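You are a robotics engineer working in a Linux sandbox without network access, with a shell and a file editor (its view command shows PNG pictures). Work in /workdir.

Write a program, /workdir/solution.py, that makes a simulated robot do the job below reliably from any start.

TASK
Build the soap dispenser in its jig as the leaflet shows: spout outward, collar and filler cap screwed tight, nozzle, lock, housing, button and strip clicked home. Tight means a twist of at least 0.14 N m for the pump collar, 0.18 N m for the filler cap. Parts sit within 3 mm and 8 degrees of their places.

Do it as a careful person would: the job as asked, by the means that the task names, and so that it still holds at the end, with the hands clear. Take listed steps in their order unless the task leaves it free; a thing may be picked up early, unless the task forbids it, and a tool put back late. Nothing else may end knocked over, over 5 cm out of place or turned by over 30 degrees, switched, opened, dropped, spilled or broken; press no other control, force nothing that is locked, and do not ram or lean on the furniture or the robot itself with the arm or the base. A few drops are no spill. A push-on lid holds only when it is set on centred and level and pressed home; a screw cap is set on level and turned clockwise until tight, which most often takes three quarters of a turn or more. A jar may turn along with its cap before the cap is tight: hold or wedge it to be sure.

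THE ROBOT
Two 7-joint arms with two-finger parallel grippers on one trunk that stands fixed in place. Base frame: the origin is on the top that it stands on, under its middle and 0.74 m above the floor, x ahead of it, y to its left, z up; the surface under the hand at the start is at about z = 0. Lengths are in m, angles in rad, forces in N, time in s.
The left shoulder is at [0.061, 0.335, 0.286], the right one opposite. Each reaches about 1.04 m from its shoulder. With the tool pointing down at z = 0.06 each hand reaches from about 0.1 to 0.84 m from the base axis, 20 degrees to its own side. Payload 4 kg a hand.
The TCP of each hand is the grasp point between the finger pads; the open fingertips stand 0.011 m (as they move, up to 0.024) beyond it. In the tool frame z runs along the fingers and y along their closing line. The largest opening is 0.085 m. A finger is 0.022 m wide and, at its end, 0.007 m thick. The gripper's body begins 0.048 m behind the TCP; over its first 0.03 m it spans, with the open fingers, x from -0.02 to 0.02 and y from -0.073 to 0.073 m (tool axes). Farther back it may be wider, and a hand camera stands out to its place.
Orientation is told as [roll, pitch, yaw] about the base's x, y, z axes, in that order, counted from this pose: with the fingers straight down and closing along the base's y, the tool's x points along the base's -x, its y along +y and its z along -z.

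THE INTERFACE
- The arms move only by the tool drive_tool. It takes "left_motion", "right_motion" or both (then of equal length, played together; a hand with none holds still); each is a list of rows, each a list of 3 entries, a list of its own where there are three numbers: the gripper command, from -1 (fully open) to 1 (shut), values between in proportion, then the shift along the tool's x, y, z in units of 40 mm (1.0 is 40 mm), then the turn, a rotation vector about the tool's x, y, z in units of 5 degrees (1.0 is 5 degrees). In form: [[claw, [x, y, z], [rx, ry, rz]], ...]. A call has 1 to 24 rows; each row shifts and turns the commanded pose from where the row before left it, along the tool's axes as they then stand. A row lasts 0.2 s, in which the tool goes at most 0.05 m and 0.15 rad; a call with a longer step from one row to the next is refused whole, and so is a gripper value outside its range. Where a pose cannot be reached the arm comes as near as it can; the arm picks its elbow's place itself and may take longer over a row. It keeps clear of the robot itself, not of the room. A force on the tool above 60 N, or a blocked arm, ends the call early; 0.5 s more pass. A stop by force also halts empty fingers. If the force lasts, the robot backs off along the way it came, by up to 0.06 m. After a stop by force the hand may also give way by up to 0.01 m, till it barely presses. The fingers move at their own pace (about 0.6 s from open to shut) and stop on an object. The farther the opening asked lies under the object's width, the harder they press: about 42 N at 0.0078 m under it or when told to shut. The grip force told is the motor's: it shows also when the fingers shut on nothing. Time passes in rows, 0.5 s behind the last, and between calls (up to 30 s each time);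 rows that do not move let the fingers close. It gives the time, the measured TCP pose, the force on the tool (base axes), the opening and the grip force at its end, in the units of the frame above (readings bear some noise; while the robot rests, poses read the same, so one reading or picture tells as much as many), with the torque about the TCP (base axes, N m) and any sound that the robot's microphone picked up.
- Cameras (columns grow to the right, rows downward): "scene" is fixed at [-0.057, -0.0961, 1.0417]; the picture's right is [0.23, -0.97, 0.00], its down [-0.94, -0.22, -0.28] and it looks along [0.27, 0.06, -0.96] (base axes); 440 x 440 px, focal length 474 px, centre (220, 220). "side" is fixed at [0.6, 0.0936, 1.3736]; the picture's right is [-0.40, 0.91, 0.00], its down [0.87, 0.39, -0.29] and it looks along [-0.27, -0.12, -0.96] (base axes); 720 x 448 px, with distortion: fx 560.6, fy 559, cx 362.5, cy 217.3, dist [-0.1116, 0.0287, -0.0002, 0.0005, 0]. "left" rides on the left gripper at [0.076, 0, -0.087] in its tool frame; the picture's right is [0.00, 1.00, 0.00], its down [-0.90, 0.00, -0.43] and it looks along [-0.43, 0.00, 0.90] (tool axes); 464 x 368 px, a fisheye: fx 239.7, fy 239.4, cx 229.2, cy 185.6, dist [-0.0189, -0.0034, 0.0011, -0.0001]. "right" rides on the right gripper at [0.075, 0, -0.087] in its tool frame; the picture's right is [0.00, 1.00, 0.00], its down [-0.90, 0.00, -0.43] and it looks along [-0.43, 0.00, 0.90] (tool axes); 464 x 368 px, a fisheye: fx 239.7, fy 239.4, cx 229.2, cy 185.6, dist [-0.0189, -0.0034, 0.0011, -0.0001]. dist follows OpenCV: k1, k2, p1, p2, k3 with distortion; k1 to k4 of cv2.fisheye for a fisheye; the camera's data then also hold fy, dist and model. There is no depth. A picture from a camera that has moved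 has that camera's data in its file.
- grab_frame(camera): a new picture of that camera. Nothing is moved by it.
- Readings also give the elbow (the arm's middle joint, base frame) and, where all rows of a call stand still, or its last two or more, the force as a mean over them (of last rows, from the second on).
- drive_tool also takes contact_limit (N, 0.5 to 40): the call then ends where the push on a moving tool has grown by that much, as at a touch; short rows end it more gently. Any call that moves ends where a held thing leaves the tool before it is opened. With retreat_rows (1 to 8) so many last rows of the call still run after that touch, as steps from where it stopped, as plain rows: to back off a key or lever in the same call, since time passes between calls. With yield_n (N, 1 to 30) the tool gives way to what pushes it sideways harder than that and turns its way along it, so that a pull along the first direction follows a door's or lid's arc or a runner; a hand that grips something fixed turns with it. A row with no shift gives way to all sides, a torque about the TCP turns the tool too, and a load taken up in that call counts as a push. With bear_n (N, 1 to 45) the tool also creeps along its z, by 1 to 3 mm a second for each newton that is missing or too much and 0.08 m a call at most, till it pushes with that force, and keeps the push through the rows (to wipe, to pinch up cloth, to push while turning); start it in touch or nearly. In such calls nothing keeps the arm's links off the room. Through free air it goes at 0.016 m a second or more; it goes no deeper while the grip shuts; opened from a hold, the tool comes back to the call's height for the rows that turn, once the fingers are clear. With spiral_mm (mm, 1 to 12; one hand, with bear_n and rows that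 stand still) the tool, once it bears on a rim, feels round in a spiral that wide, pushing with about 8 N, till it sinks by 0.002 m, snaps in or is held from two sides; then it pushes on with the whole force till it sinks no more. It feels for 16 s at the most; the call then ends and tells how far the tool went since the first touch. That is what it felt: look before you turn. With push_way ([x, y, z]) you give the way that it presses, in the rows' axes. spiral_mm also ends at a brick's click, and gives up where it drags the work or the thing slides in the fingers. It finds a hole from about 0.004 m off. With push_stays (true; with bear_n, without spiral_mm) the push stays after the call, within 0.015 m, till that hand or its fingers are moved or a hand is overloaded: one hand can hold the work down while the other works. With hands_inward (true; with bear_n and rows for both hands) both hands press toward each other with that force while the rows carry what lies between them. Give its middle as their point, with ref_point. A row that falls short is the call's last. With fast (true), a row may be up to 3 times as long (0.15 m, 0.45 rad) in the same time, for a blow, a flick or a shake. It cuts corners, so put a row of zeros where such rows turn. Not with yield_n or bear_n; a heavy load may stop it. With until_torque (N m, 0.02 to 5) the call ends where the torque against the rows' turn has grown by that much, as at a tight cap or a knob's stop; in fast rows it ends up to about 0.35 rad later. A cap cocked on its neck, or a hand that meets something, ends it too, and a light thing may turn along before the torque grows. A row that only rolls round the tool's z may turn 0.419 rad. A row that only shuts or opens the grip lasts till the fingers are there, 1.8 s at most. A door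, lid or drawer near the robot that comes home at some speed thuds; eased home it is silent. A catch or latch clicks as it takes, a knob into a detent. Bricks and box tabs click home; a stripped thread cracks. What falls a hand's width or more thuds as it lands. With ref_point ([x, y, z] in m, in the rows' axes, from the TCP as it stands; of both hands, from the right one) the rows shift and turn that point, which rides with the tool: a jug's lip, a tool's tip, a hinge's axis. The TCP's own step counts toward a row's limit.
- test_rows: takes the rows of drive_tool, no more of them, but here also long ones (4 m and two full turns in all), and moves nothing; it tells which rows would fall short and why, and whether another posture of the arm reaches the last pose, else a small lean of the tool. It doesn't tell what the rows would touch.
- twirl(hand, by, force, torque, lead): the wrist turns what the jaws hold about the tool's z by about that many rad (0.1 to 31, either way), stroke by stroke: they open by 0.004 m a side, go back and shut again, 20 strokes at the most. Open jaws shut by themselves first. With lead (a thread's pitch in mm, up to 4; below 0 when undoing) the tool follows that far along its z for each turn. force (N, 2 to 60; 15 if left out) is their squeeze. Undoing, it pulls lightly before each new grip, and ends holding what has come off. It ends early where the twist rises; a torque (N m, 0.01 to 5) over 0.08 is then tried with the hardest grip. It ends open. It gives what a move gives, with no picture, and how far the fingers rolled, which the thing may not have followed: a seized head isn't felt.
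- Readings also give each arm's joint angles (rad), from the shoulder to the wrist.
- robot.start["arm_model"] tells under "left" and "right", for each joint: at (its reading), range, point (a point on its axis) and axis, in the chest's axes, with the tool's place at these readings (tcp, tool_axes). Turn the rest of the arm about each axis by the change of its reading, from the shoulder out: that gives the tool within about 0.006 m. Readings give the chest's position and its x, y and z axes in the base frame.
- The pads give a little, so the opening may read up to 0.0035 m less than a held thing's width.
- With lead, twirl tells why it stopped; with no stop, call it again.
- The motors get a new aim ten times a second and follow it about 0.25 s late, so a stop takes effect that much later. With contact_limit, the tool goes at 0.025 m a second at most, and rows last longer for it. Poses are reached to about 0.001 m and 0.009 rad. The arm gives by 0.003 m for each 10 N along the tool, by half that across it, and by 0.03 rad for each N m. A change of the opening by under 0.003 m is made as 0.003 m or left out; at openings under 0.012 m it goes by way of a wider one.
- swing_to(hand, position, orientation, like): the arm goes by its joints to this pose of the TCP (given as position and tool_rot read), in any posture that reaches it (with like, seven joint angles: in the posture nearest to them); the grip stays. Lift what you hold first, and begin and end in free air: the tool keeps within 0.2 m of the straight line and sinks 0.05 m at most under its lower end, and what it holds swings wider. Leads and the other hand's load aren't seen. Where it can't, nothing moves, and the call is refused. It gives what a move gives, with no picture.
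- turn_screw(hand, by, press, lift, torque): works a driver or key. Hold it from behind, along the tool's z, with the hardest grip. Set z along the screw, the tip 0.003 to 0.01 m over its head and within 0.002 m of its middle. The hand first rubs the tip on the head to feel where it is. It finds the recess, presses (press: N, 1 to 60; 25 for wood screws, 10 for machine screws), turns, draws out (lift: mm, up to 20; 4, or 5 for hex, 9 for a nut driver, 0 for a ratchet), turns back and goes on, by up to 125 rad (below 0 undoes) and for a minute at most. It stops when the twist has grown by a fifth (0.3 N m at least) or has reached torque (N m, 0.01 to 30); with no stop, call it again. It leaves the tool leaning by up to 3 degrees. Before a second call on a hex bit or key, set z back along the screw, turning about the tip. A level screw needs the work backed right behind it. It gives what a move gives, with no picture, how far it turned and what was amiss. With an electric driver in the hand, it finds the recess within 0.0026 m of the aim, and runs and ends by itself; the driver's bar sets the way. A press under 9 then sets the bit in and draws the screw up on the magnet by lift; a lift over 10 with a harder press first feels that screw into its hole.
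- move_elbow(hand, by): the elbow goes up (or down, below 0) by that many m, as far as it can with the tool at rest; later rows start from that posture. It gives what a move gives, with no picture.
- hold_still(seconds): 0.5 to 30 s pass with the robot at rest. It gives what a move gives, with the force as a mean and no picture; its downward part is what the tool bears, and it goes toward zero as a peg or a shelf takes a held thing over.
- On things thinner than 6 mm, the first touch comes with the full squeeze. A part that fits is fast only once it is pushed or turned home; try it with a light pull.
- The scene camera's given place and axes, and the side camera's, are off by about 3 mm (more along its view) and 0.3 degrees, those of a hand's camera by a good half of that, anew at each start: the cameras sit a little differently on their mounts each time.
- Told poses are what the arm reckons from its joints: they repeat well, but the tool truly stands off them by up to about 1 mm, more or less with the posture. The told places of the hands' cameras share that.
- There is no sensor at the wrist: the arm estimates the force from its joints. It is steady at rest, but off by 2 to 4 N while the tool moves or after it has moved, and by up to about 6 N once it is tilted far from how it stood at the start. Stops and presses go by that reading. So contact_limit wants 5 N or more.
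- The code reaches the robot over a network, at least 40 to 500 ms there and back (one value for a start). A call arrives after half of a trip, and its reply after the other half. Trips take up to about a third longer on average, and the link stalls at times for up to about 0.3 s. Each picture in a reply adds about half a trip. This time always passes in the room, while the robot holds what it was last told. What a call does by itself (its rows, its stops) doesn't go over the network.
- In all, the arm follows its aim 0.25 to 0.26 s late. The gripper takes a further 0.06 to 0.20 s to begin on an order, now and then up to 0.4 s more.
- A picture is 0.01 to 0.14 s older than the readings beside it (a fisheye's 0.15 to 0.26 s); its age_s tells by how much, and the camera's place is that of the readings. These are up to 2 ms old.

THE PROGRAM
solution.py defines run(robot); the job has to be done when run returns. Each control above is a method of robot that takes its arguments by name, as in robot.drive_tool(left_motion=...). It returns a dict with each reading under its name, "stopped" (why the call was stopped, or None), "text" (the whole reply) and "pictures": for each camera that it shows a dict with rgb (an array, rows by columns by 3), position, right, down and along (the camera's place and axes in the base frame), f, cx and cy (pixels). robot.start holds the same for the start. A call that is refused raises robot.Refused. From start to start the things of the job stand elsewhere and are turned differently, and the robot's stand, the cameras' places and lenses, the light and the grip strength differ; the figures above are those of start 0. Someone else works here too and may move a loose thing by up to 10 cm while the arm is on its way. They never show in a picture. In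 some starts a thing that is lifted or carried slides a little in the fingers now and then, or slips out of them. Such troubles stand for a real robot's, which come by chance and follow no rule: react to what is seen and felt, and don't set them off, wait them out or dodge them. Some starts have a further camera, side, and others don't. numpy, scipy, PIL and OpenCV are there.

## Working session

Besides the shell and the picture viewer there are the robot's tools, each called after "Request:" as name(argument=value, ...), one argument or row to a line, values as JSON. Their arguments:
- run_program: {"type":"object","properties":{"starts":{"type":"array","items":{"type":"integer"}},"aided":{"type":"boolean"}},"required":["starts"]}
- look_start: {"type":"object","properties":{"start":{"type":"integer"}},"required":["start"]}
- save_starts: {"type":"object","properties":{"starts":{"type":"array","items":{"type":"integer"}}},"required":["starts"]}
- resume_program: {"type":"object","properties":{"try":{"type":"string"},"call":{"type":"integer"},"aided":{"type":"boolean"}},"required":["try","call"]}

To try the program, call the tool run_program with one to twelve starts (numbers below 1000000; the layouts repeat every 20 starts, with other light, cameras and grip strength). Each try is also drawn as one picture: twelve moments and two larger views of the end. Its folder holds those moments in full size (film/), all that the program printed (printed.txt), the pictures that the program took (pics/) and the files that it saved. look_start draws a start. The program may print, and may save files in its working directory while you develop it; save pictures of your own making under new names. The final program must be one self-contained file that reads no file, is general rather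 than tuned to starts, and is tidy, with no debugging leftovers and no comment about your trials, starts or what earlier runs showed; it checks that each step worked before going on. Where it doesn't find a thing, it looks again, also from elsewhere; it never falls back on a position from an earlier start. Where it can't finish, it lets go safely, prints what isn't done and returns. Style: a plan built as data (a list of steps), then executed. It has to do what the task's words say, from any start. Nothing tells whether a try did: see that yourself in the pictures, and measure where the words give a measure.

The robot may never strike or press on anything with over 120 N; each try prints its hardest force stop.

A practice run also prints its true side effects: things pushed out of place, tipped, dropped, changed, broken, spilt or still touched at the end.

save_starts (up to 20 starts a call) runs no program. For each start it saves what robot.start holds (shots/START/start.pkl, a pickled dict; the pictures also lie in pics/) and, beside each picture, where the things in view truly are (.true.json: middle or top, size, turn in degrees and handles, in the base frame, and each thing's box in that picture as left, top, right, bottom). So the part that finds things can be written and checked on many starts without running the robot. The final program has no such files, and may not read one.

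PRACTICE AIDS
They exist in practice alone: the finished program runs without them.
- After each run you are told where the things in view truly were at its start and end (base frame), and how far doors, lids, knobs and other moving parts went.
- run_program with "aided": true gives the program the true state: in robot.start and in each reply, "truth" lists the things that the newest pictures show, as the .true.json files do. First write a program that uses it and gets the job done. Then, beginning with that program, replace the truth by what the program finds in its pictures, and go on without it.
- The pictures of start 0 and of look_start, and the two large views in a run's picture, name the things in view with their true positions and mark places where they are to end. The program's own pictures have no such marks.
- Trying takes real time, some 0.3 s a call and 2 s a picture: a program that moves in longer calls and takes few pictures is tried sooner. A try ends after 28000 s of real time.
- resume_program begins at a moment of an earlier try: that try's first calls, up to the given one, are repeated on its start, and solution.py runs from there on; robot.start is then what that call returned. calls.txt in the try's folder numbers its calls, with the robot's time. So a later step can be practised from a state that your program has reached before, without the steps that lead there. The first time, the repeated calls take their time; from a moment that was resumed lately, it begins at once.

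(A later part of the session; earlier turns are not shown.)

View /workdir/pics/t.png

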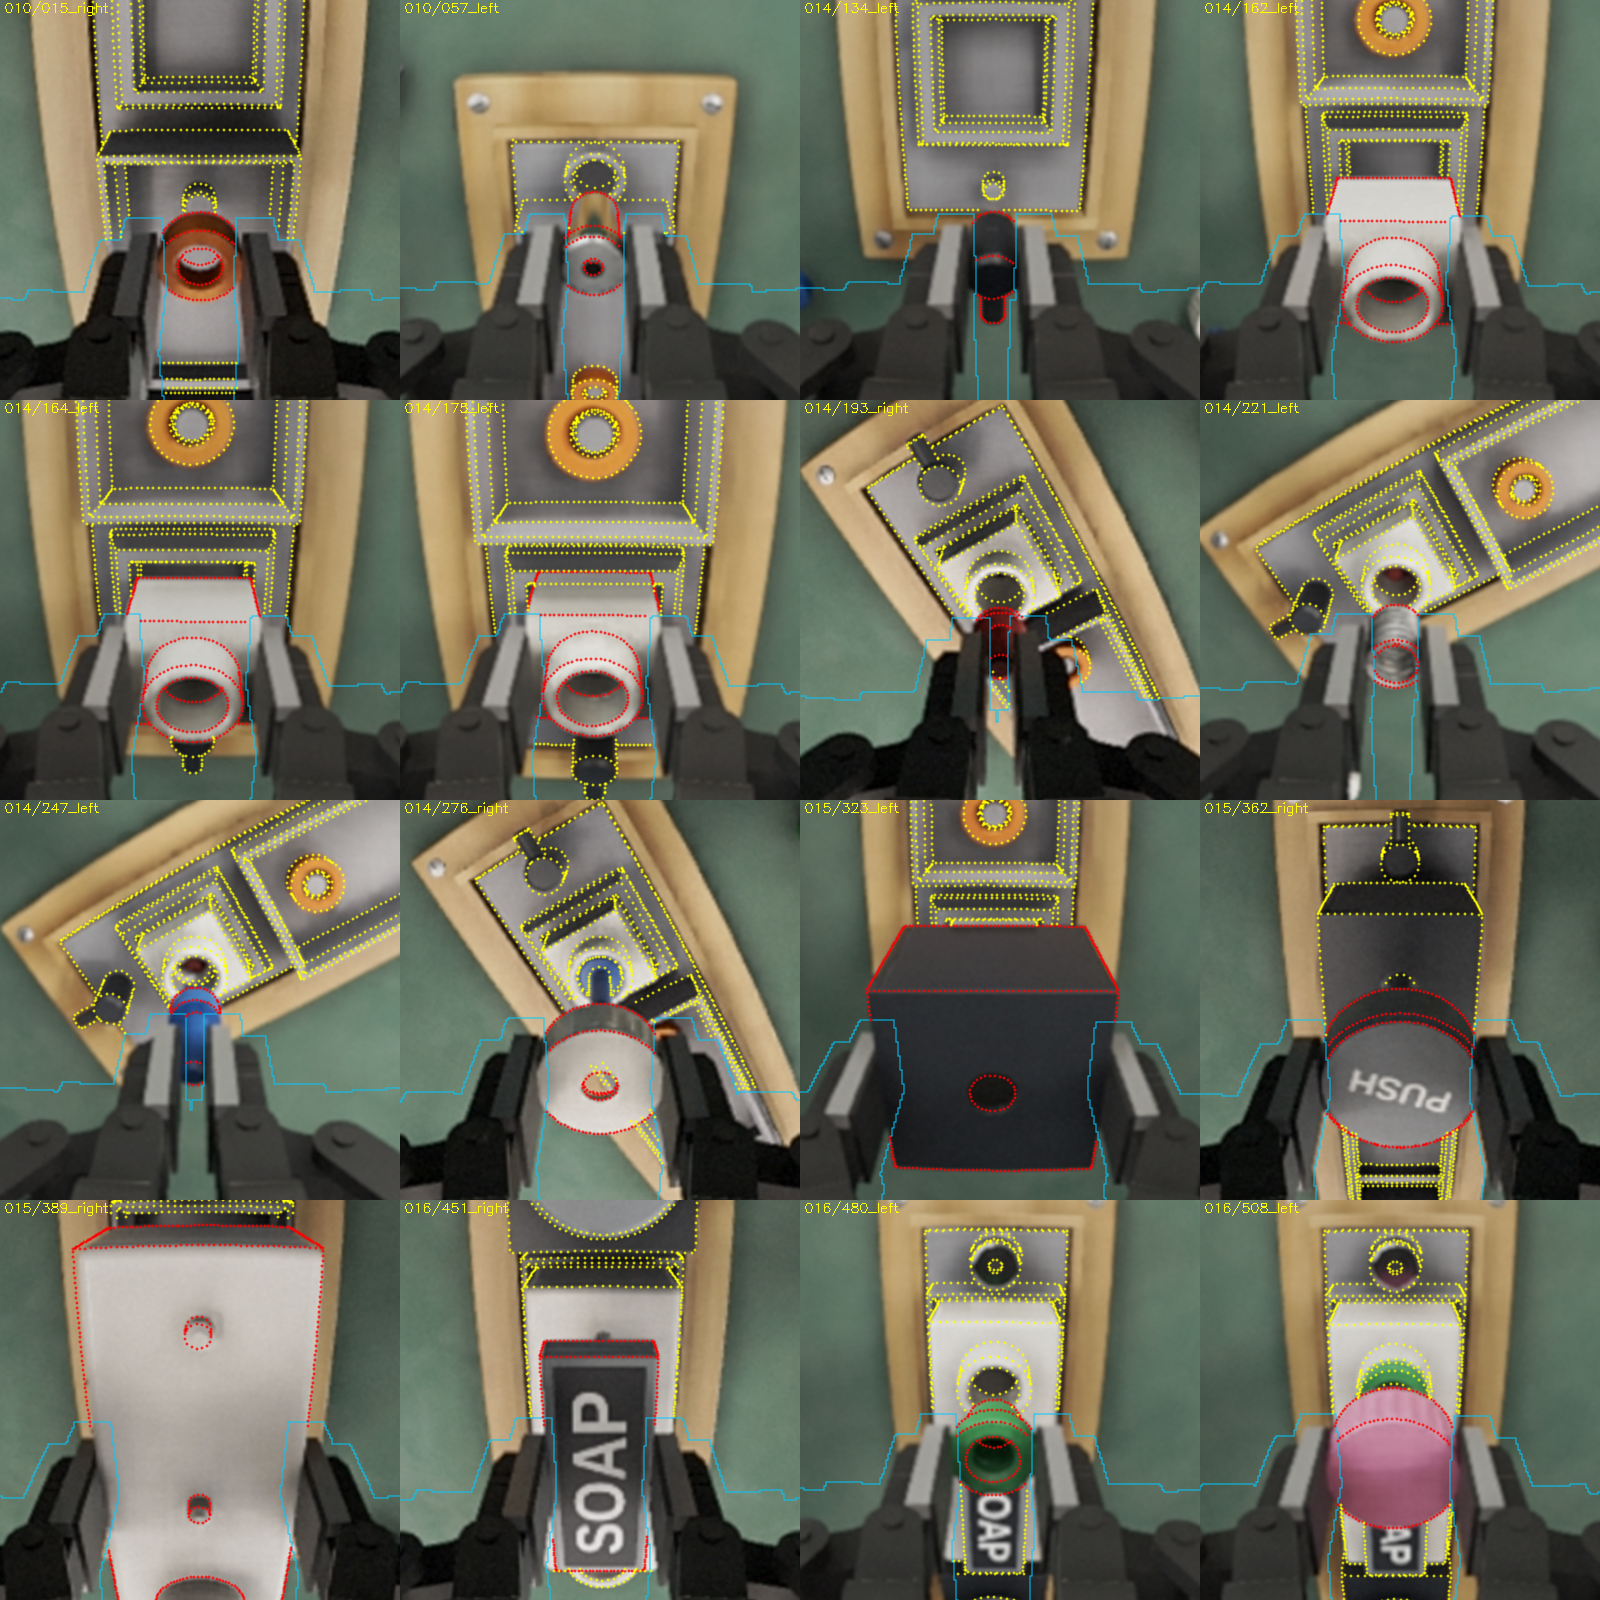

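```bash
cd /workdir && ls -la . src dev && cat src/a_geometry.py src/b_arm.py
```

```text
.:
total 64
drwxr-xr-x  8 agent agent  4096 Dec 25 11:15 .
drwxr-xr-x 22 root  root   4096 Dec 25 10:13 ..
drwxr-xr-x  2 agent agent  4096 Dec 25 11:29 dev
drwxr-xr-x  2 agent agent  4096 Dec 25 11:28 pics
drwxr-xr-x 18 agent agent  4096 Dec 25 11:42 runs
drwxr-xr-x 22 agent agent  4096 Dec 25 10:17 shots
-rw-r--r--  1 agent agent 22393 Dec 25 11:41 solution.py
drwxr-xr-x  2 agent agent  4096 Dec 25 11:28 src
drwxr-xr-x  3 agent agent  4096 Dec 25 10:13 start0

dev:
total 108
drwxr-xr-x 2 agent agent 4096 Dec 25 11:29 .
drwxr-xr-x 8 agent agent 4096 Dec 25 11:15 ..
-rw-r--r-- 1 agent agent 1999 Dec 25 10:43 aid.py
-rw-r--r-- 1 agent agent 1101 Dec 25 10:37 avg.py
-rw-r--r-- 1 agent agent 2472 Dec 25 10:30 base.py
-rw-r--r-- 1 agent agent 1858 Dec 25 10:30 cam.py
-rw-r--r-- 1 agent agent  684 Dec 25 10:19 e1.py
-rw-r--r-- 1 agent agent 1484 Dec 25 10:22 e2.py
-rw-r--r-- 1 agent agent 1120 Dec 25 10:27 e3.py
-rw-r--r-- 1 agent agent 1346 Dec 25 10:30 e4.py
-rw-r--r-- 1 agent agent 2241 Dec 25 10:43 e5.py
-rw-r--r-- 1 agent agent 5471 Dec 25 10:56 e6.py
-rw-r--r-- 1 agent agent  318 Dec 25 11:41 e7.py
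-rw-r--r-- 1 agent agent 2075 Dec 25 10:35 fitdev.py
-rw-r--r-- 1 agent agent 2177 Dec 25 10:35 fitjig.py
-rw-r--r-- 1 agent agent 3920 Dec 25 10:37 fitjig2.py
-rw-r--r-- 1 agent agent 1871 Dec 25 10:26 kin.py
-rw-r--r-- 1 agent agent 4714 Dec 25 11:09 lib6.py
-rw-r--r-- 1 agent agent  457 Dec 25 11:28 m18.pkl
-rw-r--r-- 1 agent agent 3681 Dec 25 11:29 refine.py
-rw-r--r-- 1 agent agent  622 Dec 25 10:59 sheet.py
-rw-r--r-- 1 agent agent 2807 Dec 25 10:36 solids.py
-rw-r--r-- 1 agent agent 2935 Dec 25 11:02 t18.py
-rw-r--r-- 1 agent agent  197 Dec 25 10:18 truth.py
-rw-r--r-- 1 agent agent 1822 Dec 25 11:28 vis.py

src:
total 48
drwxr-xr-x 2 agent agent 4096 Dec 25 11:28 .
drwxr-xr-x 8 agent agent 4096 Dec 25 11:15 ..
-rw-r--r-- 1 agent agent 2216 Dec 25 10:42 a_geometry.py
-rw-r--r-- 1 agent agent 6572 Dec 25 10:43 b_arm.py
-rw-r--r-- 1 agent agent 3587 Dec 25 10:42 c_drive.py
-rw-r--r-- 1 agent agent 5525 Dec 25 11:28 d_shapes.py
-rw-r--r-- 1 agent agent 8294 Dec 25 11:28 e_camera.py
-rw-r--r-- 1 agent agent 2318 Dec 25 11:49 f_parts.py
"""Builds the soap dispenser in its jig, in the order of the leaflet."""
from dataclasses import dataclass, field
from itertools import product

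import cv2
import numpy as np
from scipy.spatial.transform import Rotation

MM = 0.001
DEG = np.pi / 180
UP = np.array([0.0, 0.0, 1.0])
DOWN_FRAME = np.diag([-1.0, 1.0, -1.0])


class Trouble(Exception):
    """A step did not work out."""


# ---------------------------------------------------------------- geometry

def rot_x(a):
    c, s = np.cos(a), np.sin(a)
    return np.array([[1.0, 0, 0], [0, c, -s], [0, s, c]])


def rot_y(a):
    c, s = np.cos(a), np.sin(a)
    return np.array([[c, 0, s], [0, 1.0, 0], [-s, 0, c]])


def rot_z(a):
    c, s = np.cos(a), np.sin(a)
    return np.array([[c, -s, 0], [s, c, 0], [0, 0, 1.0]])


def rot_about(vector):
    return cv2.Rodrigues(np.asarray(vector, float))[0]


def turn_vector(matrix):
    return Rotation.from_matrix(matrix).as_rotvec()


def wrap(angle, period=2 * np.pi):
    return (angle + period / 2) % period - period / 2


def length(v):
    return np.linalg.norm(v, axis=-1)


def unit(v):
    return v / (length(v)[..., None] + 1e-12)


class Pose:
    """A rigid frame; poses compose with @, and calling one maps points out of it."""

    def __init__(self, p=(0, 0, 0), R=None):
        self.p = np.array(p, float)
        self.R = np.eye(3) if R is None else np.array(R, float)

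    def __matmul__(self, other):
        return Pose(self(other.p), self.R @ other.R)

    def __call__(self, points):
        return np.asarray(points, float) @ self.R.T + self.p

    def inv(self):
        return Pose(-self.p @ self.R, self.R.T)

    def moved(self, shift):
        return Pose(self.p + shift, self.R)

    def raised(self, height):
        return self.moved(UP * height)

    def towards(self, other, share):
        turn = rot_about(turn_vector(self.R.T @ other.R) * share)
        return Pose(self.p + (other.p - self.p) * share, self.R @ turn)

    @property
    def yaw(self):
        return np.arctan2(-self.R[0, 1], self.R[1, 1])


def pointing_down(yaw, lean=0.0):
    """Tool axes for fingers that point down, leant about their closing line."""
    return rot_z(yaw) @ rot_y(lean) @ DOWN_FRAME


# ---------------------------------------------------------------- the arms and the room

SIDES = {"left": 1.0, "right": -1.0}
SHOULDER = np.array([0.06, 0.33, 0.2857])
UPPER_ARM, FOREARM, HAND = 0.4209, 0.3145, 0.3095
JOINT_LOW = np.array([-3.05, -2.19, -3.05, 0.25, -3.05, -2.04, -3.05])
JOINT_HIGH = np.array([3.05, 2.19, 3.05, 2.53, 3.05, 2.04, 3.05])
JOINT_MARGIN = np.array([0.2, 0.2, 0.2, 0.04, 0.2, 0.1, 0.2])
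FULL_OPENING = 0.085


def other_hand(hand):
    return "left" if hand == "right" else "right"


def forward(hand, q):
    """The tool's pose and the places of shoulder, elbow and wrist. The arms are mirror images."""
    mirror = np.diag([1, SIDES[hand], 1])
    upper = rot_z(-q[0]) @ rot_y(q[1])
    fore = upper @ rot_z(q[2]) @ rot_y(q[3])
    elbow = SHOULDER + upper[:, 2] * UPPER_ARM + upper[:, 1] * 0.0118 - fore[:, 1] * 0.0128
    wrist = elbow + fore[:, 2] * FOREARM
    tool = fore @ rot_z(q[4]) @ rot_y(q[5]) @ rot_z(q[6] + np.pi)
    return (Pose(mirror @ (wrist + tool[:, 2] * HAND), mirror @ tool @ mirror),
            np.array([SHOULDER, elbow, wrist]) @ mirror)


def inverse(hand, pose, swivel):
    """Joint angles for a pose, with the elbow swung outward by swivel; None if out of range."""
    mirror = np.diag([1, SIDES[hand], 1])
    tool = mirror @ pose.R @ mirror
    reach = mirror @ pose.p - tool[:, 2] * HAND - SHOULDER
    span = length(reach)
    bend = (span ** 2 - UPPER_ARM ** 2 - FOREARM ** 2) / (2 * UPPER_ARM * FOREARM)
    if abs(bend) > 1:
        return None
    way = reach / span
    out = unit(np.array([-way[1], way[0], 0]))
    over = unit(UP - way * way[2])
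    along = (UPPER_ARM ** 2 - FOREARM ** 2 + span ** 2) / (2 * span)
    elbow = way * along + np.sqrt(UPPER_ARM ** 2 - along ** 2) * (over * np.cos(swivel) + out * np.sin(swivel))
    sign = 1.0 if elbow[:2] @ way[:2] >= 0 else -1.0
    q1, q2 = -np.arctan2(sign * elbow[1], sign * elbow[0]), sign * np.arccos(elbow[2] / UPPER_ARM)
    upper = rot_z(-q1) @ rot_y(q2)
    fore = upper.T @ (reach - elbow)
    q3, q4 = np.arctan2(fore[1], fore[0]), np.arccos(bend)
    wrist = (upper @ rot_z(q3) @ rot_y(q4)).T @ tool
    sign = 1.0 if wrist[0, 2] > -abs(wrist[1, 2]) else -1.0
    q5, q6 = np.arctan2(sign * wrist[1, 2], sign * wrist[0, 2]), sign * np.arccos(np.clip(wrist[2, 2], -1, 1))
    roll = (rot_z(q5) @ rot_y(q6)).T @ wrist
    q = np.array([q1, q2, q3, q4, q5, q6, wrap(np.arctan2(roll[1, 0], roll[0, 0]) - np.pi)])
    return q if np.all((q > JOINT_LOW + JOINT_MARGIN) & (q < JOINT_HIGH - JOINT_MARGIN)) else None


def tip_depth(opening):
    """How far the fingertips stand beyond the TCP."""
    return 0.011 + 0.05715 * (np.sqrt(1 - (opening / 0.1143 - 0.103) ** 2) - 0.767)


def lattice(x, y, z, gap):
    axes = [np.linspace(a, b, max(2, int(np.ceil((b - a) / gap)) + 1)) for a, b in (x, y, z)]
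    return np.stack(np.meshgrid(*axes), -1).reshape(-1, 3)


def hand_shape(opening):
    """Points on the fingers, and on the rest of the hand, in the tool frame."""
    y, tip = opening / 2, tip_depth(opening)
    finger = np.vstack([lattice((-0.011, 0.011), (y, y + 0.007), (tip - 0.038, tip), 0.008),
                        lattice((-0.007, 0.007), (y + 0.012, y + 0.013), (tip - 0.038, tip - 0.007), 0.008)])
    link = np.vstack([lattice((-0.018, 0.018), (y, y + 0.031), (tip - 0.056, tip - 0.044), 0.016),
                      lattice((-0.02, 0.02), (0.0, 0.072), (-0.095, -0.062), 0.02)])
    body = np.vstack([link, link * [1, -1, 1],
                      lattice((-0.056, 0.04), (-0.036, 0.036), (-0.16, -0.085), 0.026),
                      lattice((0.06, 0.09), (-0.02, 0.02), (-0.115, -0.086), 0.02),
                      lattice((0.09, 0.1), (-0.02, 0.02), (-0.115, -0.1), 0.02),
                      lattice((0.04, 0.088), (-0.046, 0.046), (-0.2, -0.157), 0.031),
                      lattice((-0.04, 0.04), (-0.04, 0.04), (-0.34, -0.19), 0.04)])
    return np.vstack([finger, finger * [1, -1, 1]]), body


def limb_points(joints):
    shares = np.linspace(0, 1, 7)[:, None]
    return np.vstack([joints[0] + shares[3:] * (joints[1] - joints[0]),
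                      joints[1] + shares * (joints[2] - joints[1])])


@dataclass
class Block:
    """An obstacle: a box whose upright edges may be rounded."""
    pose: Pose
    half: tuple
    radius: float = 0.0


def upright_block(x, y, z, radius=0.0):
    low, high = np.array([x, y, z], float).T
    return Block(Pose((low + high) / 2), (high - low) / 2, radius)


ROBOT_BLOCKS = [upright_block((-0.053, 0.053), (-0.053, 0.053), (0, 0.085), 0.053),
                upright_block((-0.12, 0.072), (-0.032, 0.032), (0.075, 0.13)),
                upright_block((-0.2, 0.022), (-0.03, 0.03), (0.1, 1.2)),
                upright_block((0.01, 0.11), (0.28, 0.38), (0, 0.34), 0.05),
                upright_block((0.01, 0.11), (-0.38, -0.28), (0, 0.34), 0.05)]


def arm_blocks(hand, q):
    tool, joints = forward(hand, q)
    blocks = [Block(tool @ Pose((0.02, 0, -0.16)), (0.082, 0.075, 0.185))]
    for a, b in zip(joints, joints[1:]):
        z = unit(b - a)
        x = unit(np.cross(z, [0.1, 1, 0]))
        blocks.append(Block(Pose((a + b) / 2, np.stack([x, np.cross(z, x), z], 1)),
                            (0.06, 0.06, length(b - a) / 2 + 0.05), 0.06))
    return blocks


class Room:
    """Distances to a set of blocks."""

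    def __init__(self, blocks):
        self.centres = np.array([b.pose.p for b in blocks])
        self.axes = np.array([b.pose.R for b in blocks])
        self.radii = np.array([b.radius for b in blocks])
        self.cores = np.array([b.half for b in blocks]) - self.radii[:, None] * [1, 1, 0]

    def gap(self, points):
        q = np.abs((points[None] - self.centres[:, None]) @ self.axes) - self.cores[:, None]
        side = (np.hypot(np.maximum(q[..., 0], 0), np.maximum(q[..., 1], 0))
                + np.minimum(np.maximum(q[..., 0], q[..., 1]), 0) - self.radii[:, None])
        return (np.hypot(np.maximum(side, 0), np.maximum(q[..., 2], 0))
                + np.minimum(np.maximum(side, q[..., 2]), 0)).min()

    def posture(self, hand, poses):
        """The elbow's swivel and the first pose's joint angles, if one arm posture serves all poses."""
        for swivel in (0.0, 0.35, -0.35, 0.7, -0.7):
            qs = [inverse(hand, pose, swivel) for pose in poses]
            if any(q is None for q in qs) or np.ptp(qs, axis=0).max() > 1.2:
                continue
            if all(self.gap(limb_points(forward(hand, q)[1])) > 0.075 for q in qs):
                return swivel, qs[0]
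        return None
```

```bash
cd /workdir && cat src/c_drive.py src/d_shapes.py
```

```text
# ---------------------------------------------------------------- driving

STILL = [0.0, 0.0, 0.0]


class Arm:
    """One arm: keeps its commanded pose and turns poses into rows."""

    def __init__(self, rig, hand):
        self.rig, self.hand = rig, hand
        self.claw = -1.0
        self.aim = self.pose

    def reading(self, name):
        return self.rig.readings[f"{self.hand}_{name}"]

    @property
    def pose(self):
        turn = Rotation.from_euler("xyz", self.reading("tool_rot")).as_matrix()
        return Pose(self.reading("position"), turn @ DOWN_FRAME)

    @property
    def joints(self):
        return np.array(self.reading("joint angles"))

    @property
    def width(self):
        return self.reading("width")

    @property
    def force(self):
        return np.array(self.reading("wrist_force"))

    def rows(self, start, goal, step, turn_step=0.12):
        turn = turn_vector(start.R.T @ goal.R)
        n = max(1, int(np.ceil(max(length(goal.p - start.p) / step, length(turn) / turn_step))))
        shift = (goal.p - start.p) / n
        return [[self.claw, ((start.R @ rot_about(turn * i / n)).T @ shift / 0.04).tolist(),
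                 (turn / n / (5 * DEG)).tolist()] for i in range(n)]

    def idle_rows(self, count):
        return [[self.claw, STILL, STILL] for _ in range(count)]

    def drive(self, rows, **options):
        for first in range(0, len(rows), 24):
            reply = self.rig.call("drive_tool", **{f"{self.hand}_motion": rows[first:first + 24]}, **options)
            if reply["stopped"]:
                break
        return reply

    def line(self, goal, step=0.03, **options):
        """Goes straight to a pose; returns why it stopped early, if it did."""
        reply = self.drive(self.rows(self.aim, goal, step), **options)
        strayed = length(self.pose.p - goal.p) > 0.006 or length(turn_vector(self.pose.R.T @ goal.R)) > 0.04
        self.aim = self.pose if reply["stopped"] or strayed else goal
        return reply["stopped"] or ("fell short" if strayed else None)

    def go(self, goal, step=0.03):
        """Goes straight to a pose through free air."""
        stop = self.line(goal, step)
        if stop:
            raise Trouble(f"the {self.hand} hand did not get through: {stop}")

    def in_reach(self, goal):
        rows = self.rows(self.aim, goal, 0.05, 0.15)
        return "every row is in reach" in self.rig.robot.test_rows(**{f"{self.hand}_motion": rows})["text"]

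    def swing(self, goal, joints):
        angles = Rotation.from_matrix(goal.R @ DOWN_FRAME).as_euler("xyz")
        reply = self.rig.call("swing_to", hand=self.hand, position=goal.p.tolist(),
                              orientation=angles.tolist(), like=joints.tolist())
        self.aim = self.pose if reply["stopped"] else goal
        if reply["stopped"]:
            raise Trouble(f"the {self.hand} arm was stopped on its way: {reply['stopped']}")

    def jaws(self, opening):
        self.claw = float(np.clip(1 - 2 * opening / FULL_OPENING, -1, 1))
        self.drive(self.idle_rows(1))


class Rig:
    """The robot with its newest readings."""

    def __init__(self, robot):
        self.robot = robot
        self.readings = dict(robot.start)
        self.arms = {hand: Arm(self, hand) for hand in SIDES}

    def call(self, control, **arguments):
        try:
            reply = getattr(self.robot, control)(**arguments)
        except self.robot.Refused as refusal:
            raise Trouble(f"{control} was refused: {refusal}") from None
        self.readings.update(reply)
        return reply




# ---------------------------------------------------------------- shapes

CORNERS = np.array([(1, 1), (-1, 1), (-1, -1), (1, -1)])


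class Solid:
    """A section of (radius, height) corners, in mm, swept round an axis or round a rectangle."""
    GRAIN = 0.1 * MM

    def __init__(self, section, at=(0, 0, 0), box=None, turn=None):
        self.section = np.array(section, float) * MM
        self.pose = Pose(np.array(at, float) * MM, turn)
        self.box = None if box is None else np.array(box, float) * MM
        half = self.section[:, 0].max() + (np.zeros(2) if box is None else self.box)
        self.low = np.r_[-half, self.section[:, 1].min()]
        self.high = np.r_[half, self.section[:, 1].max()]
        cells = np.round((self.section - [0, self.low[2]]) / self.GRAIN).astype(np.int32) + [0, 4]
        cells[cells[:, 0] == 0, 0] = -9
        filled = np.zeros(cells.max(0)[::-1] + 4, np.uint8)
        cv2.fillPoly(filled, [cells], 1)
        self.filled = cv2.erode(filled, np.ones((5, 5), np.uint8)) > 0

    def contains(self, points):
        x, y, z = np.moveaxis(points, -1, 0)
        radius = np.hypot(x, y) if self.box is None else np.maximum(abs(x) - self.box[0], abs(y) - self.box[1])
        rows, columns = self.filled.shape
        return self.filled[np.clip((z - self.low[2]) / self.GRAIN + 4.5, 0, rows - 1).astype(int),
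                           np.clip(radius / self.GRAIN + 0.5, 0, columns - 1).astype(int)]

    def hides(self, points, eye):
        way = eye - points + 1e-9
        a, b = (self.low - points) / way, (self.high - points) / way
        enter, leave = np.minimum(a, b).max(1).clip(0, 1), np.maximum(a, b).min(1).clip(0, 1)
        hit = enter < leave
        shares = enter[hit, None] + (leave - enter)[hit, None] * np.linspace(0, 1, 40) ** 1.5
        hit[hit] = self.contains(points[hit, None] + shares[..., None] * way[hit, None]).any(1)
        return hit

    def ring(self, radius, height, count=20):
        if self.box is not None:
            return np.c_[CORNERS * (self.box + radius), np.full(4, height)]
        angles = np.arange(count) * 2 * np.pi / count
        return np.stack([radius * np.cos(angles), radius * np.sin(angles), np.full(count, height)], 1)

    def hulls(self):
        """Point sets whose convex hulls together cover the solid."""
        return [self.pose(np.vstack([self.ring(*a), self.ring(*b)]))
                for a, b in zip(self.section, self.section[1:]) if b[1] > a[1]]

    def edges(self, eye, gap):
        """Points on the creases, and on the outline as seen from eye, with their directions."""
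        found = []

        def line(a, b):
            count = int(length(b - a) / gap + 0.3)
            shares = (np.arange(count)[:, None] + 0.5) / max(count, 1)
            found.append((a + shares * (b - a), np.tile(unit(b - a), (count, 1))))

        for (r, z), (r2, z2) in zip(self.section, np.roll(self.section, -1, 0)):
            if r == 0:
                continue
            if self.box is not None:
                here, there = self.ring(r, z), self.ring(r2, z2)
                for k in range(4):
                    line(here[k], here[k - 1])
                    if z != z2:
                        line(here[k], there[k])
                continue
            points = self.ring(r, z, max(10, int(2 * np.pi * r / gap)))
            found.append((points, unit(np.cross(UP, points))))
            cosine = (r + (eye[2] - z) * (r2 - r) / (z2 - z)) / length(eye[:2]) if z2 > z else 1.0
            for side in (-1, 1) if abs(cosine) < 1 else ():
                out = rot_z(np.arctan2(eye[1], eye[0]) + side * np.arccos(cosine))[:, 0]
                line(out * r + UP * z, out * r2 + UP * z2)
        return np.vstack([f[0] for f in found]), np.vstack([f[1] for f in found])


def post(radius, low, high, bore=0.0, **where):
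    return Solid([(bore, low), (radius, low), (radius, high), (bore, high)], **where)


def brick(half_x, half_y, low, high, at=(0, 0, 0)):
    least = min(half_x, half_y)
    return post(least, low, high, at=at, box=(half_x - least, half_y - least))


class Shape:
    """Solids that move together."""

    def __init__(self, *solids):
        self.solids = solids
        self.hulls = [hull for solid in solids for hull in solid.hulls()]
        self.points = np.vstack(self.hulls)
        self.low, self.high = self.points.min(0), self.points.max(0)
        self.middle = (self.low + self.high) / 2

    def contains(self, points):
        return np.any([solid.contains(solid.pose.inv()(points)) for solid in self.solids], 0)

    def hides(self, points, eye):
        frames = [solid.pose.inv() for solid in self.solids]
        return np.any([solid.hides(frame(points), frame(eye)) for solid, frame in zip(self.solids, frames)], 0)

    def edges(self, eye, gap):
        found = [(solid.pose, *solid.edges(solid.pose.inv()(eye), gap)) for solid in self.solids]
        return np.vstack([pose(p) for pose, p, _ in found]), np.vstack([t @ pose.R.T for pose, _, t in found])


def finger_shape(opening):
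    """What the hand's own camera sees of the hand, in the tool frame."""
    y, tip = opening / 2 / MM, tip_depth(opening) / MM
    pieces = [(11, 3.6, tip - 38, tip, y + 3.6), (7.5, 3.5, tip - 38, tip - 6, y + 10.2),
              (14, 12, tip - 62, tip - 37, y + 11), (19, 40, tip - 75, tip - 48, y + 37)]
    return Shape(brick(38, 45, -100, -72),
                 *[brick(dx, dy, low, high, (0, side * at, 0)) for dx, dy, low, high, at in pieces for side in (-1, 1)])
```

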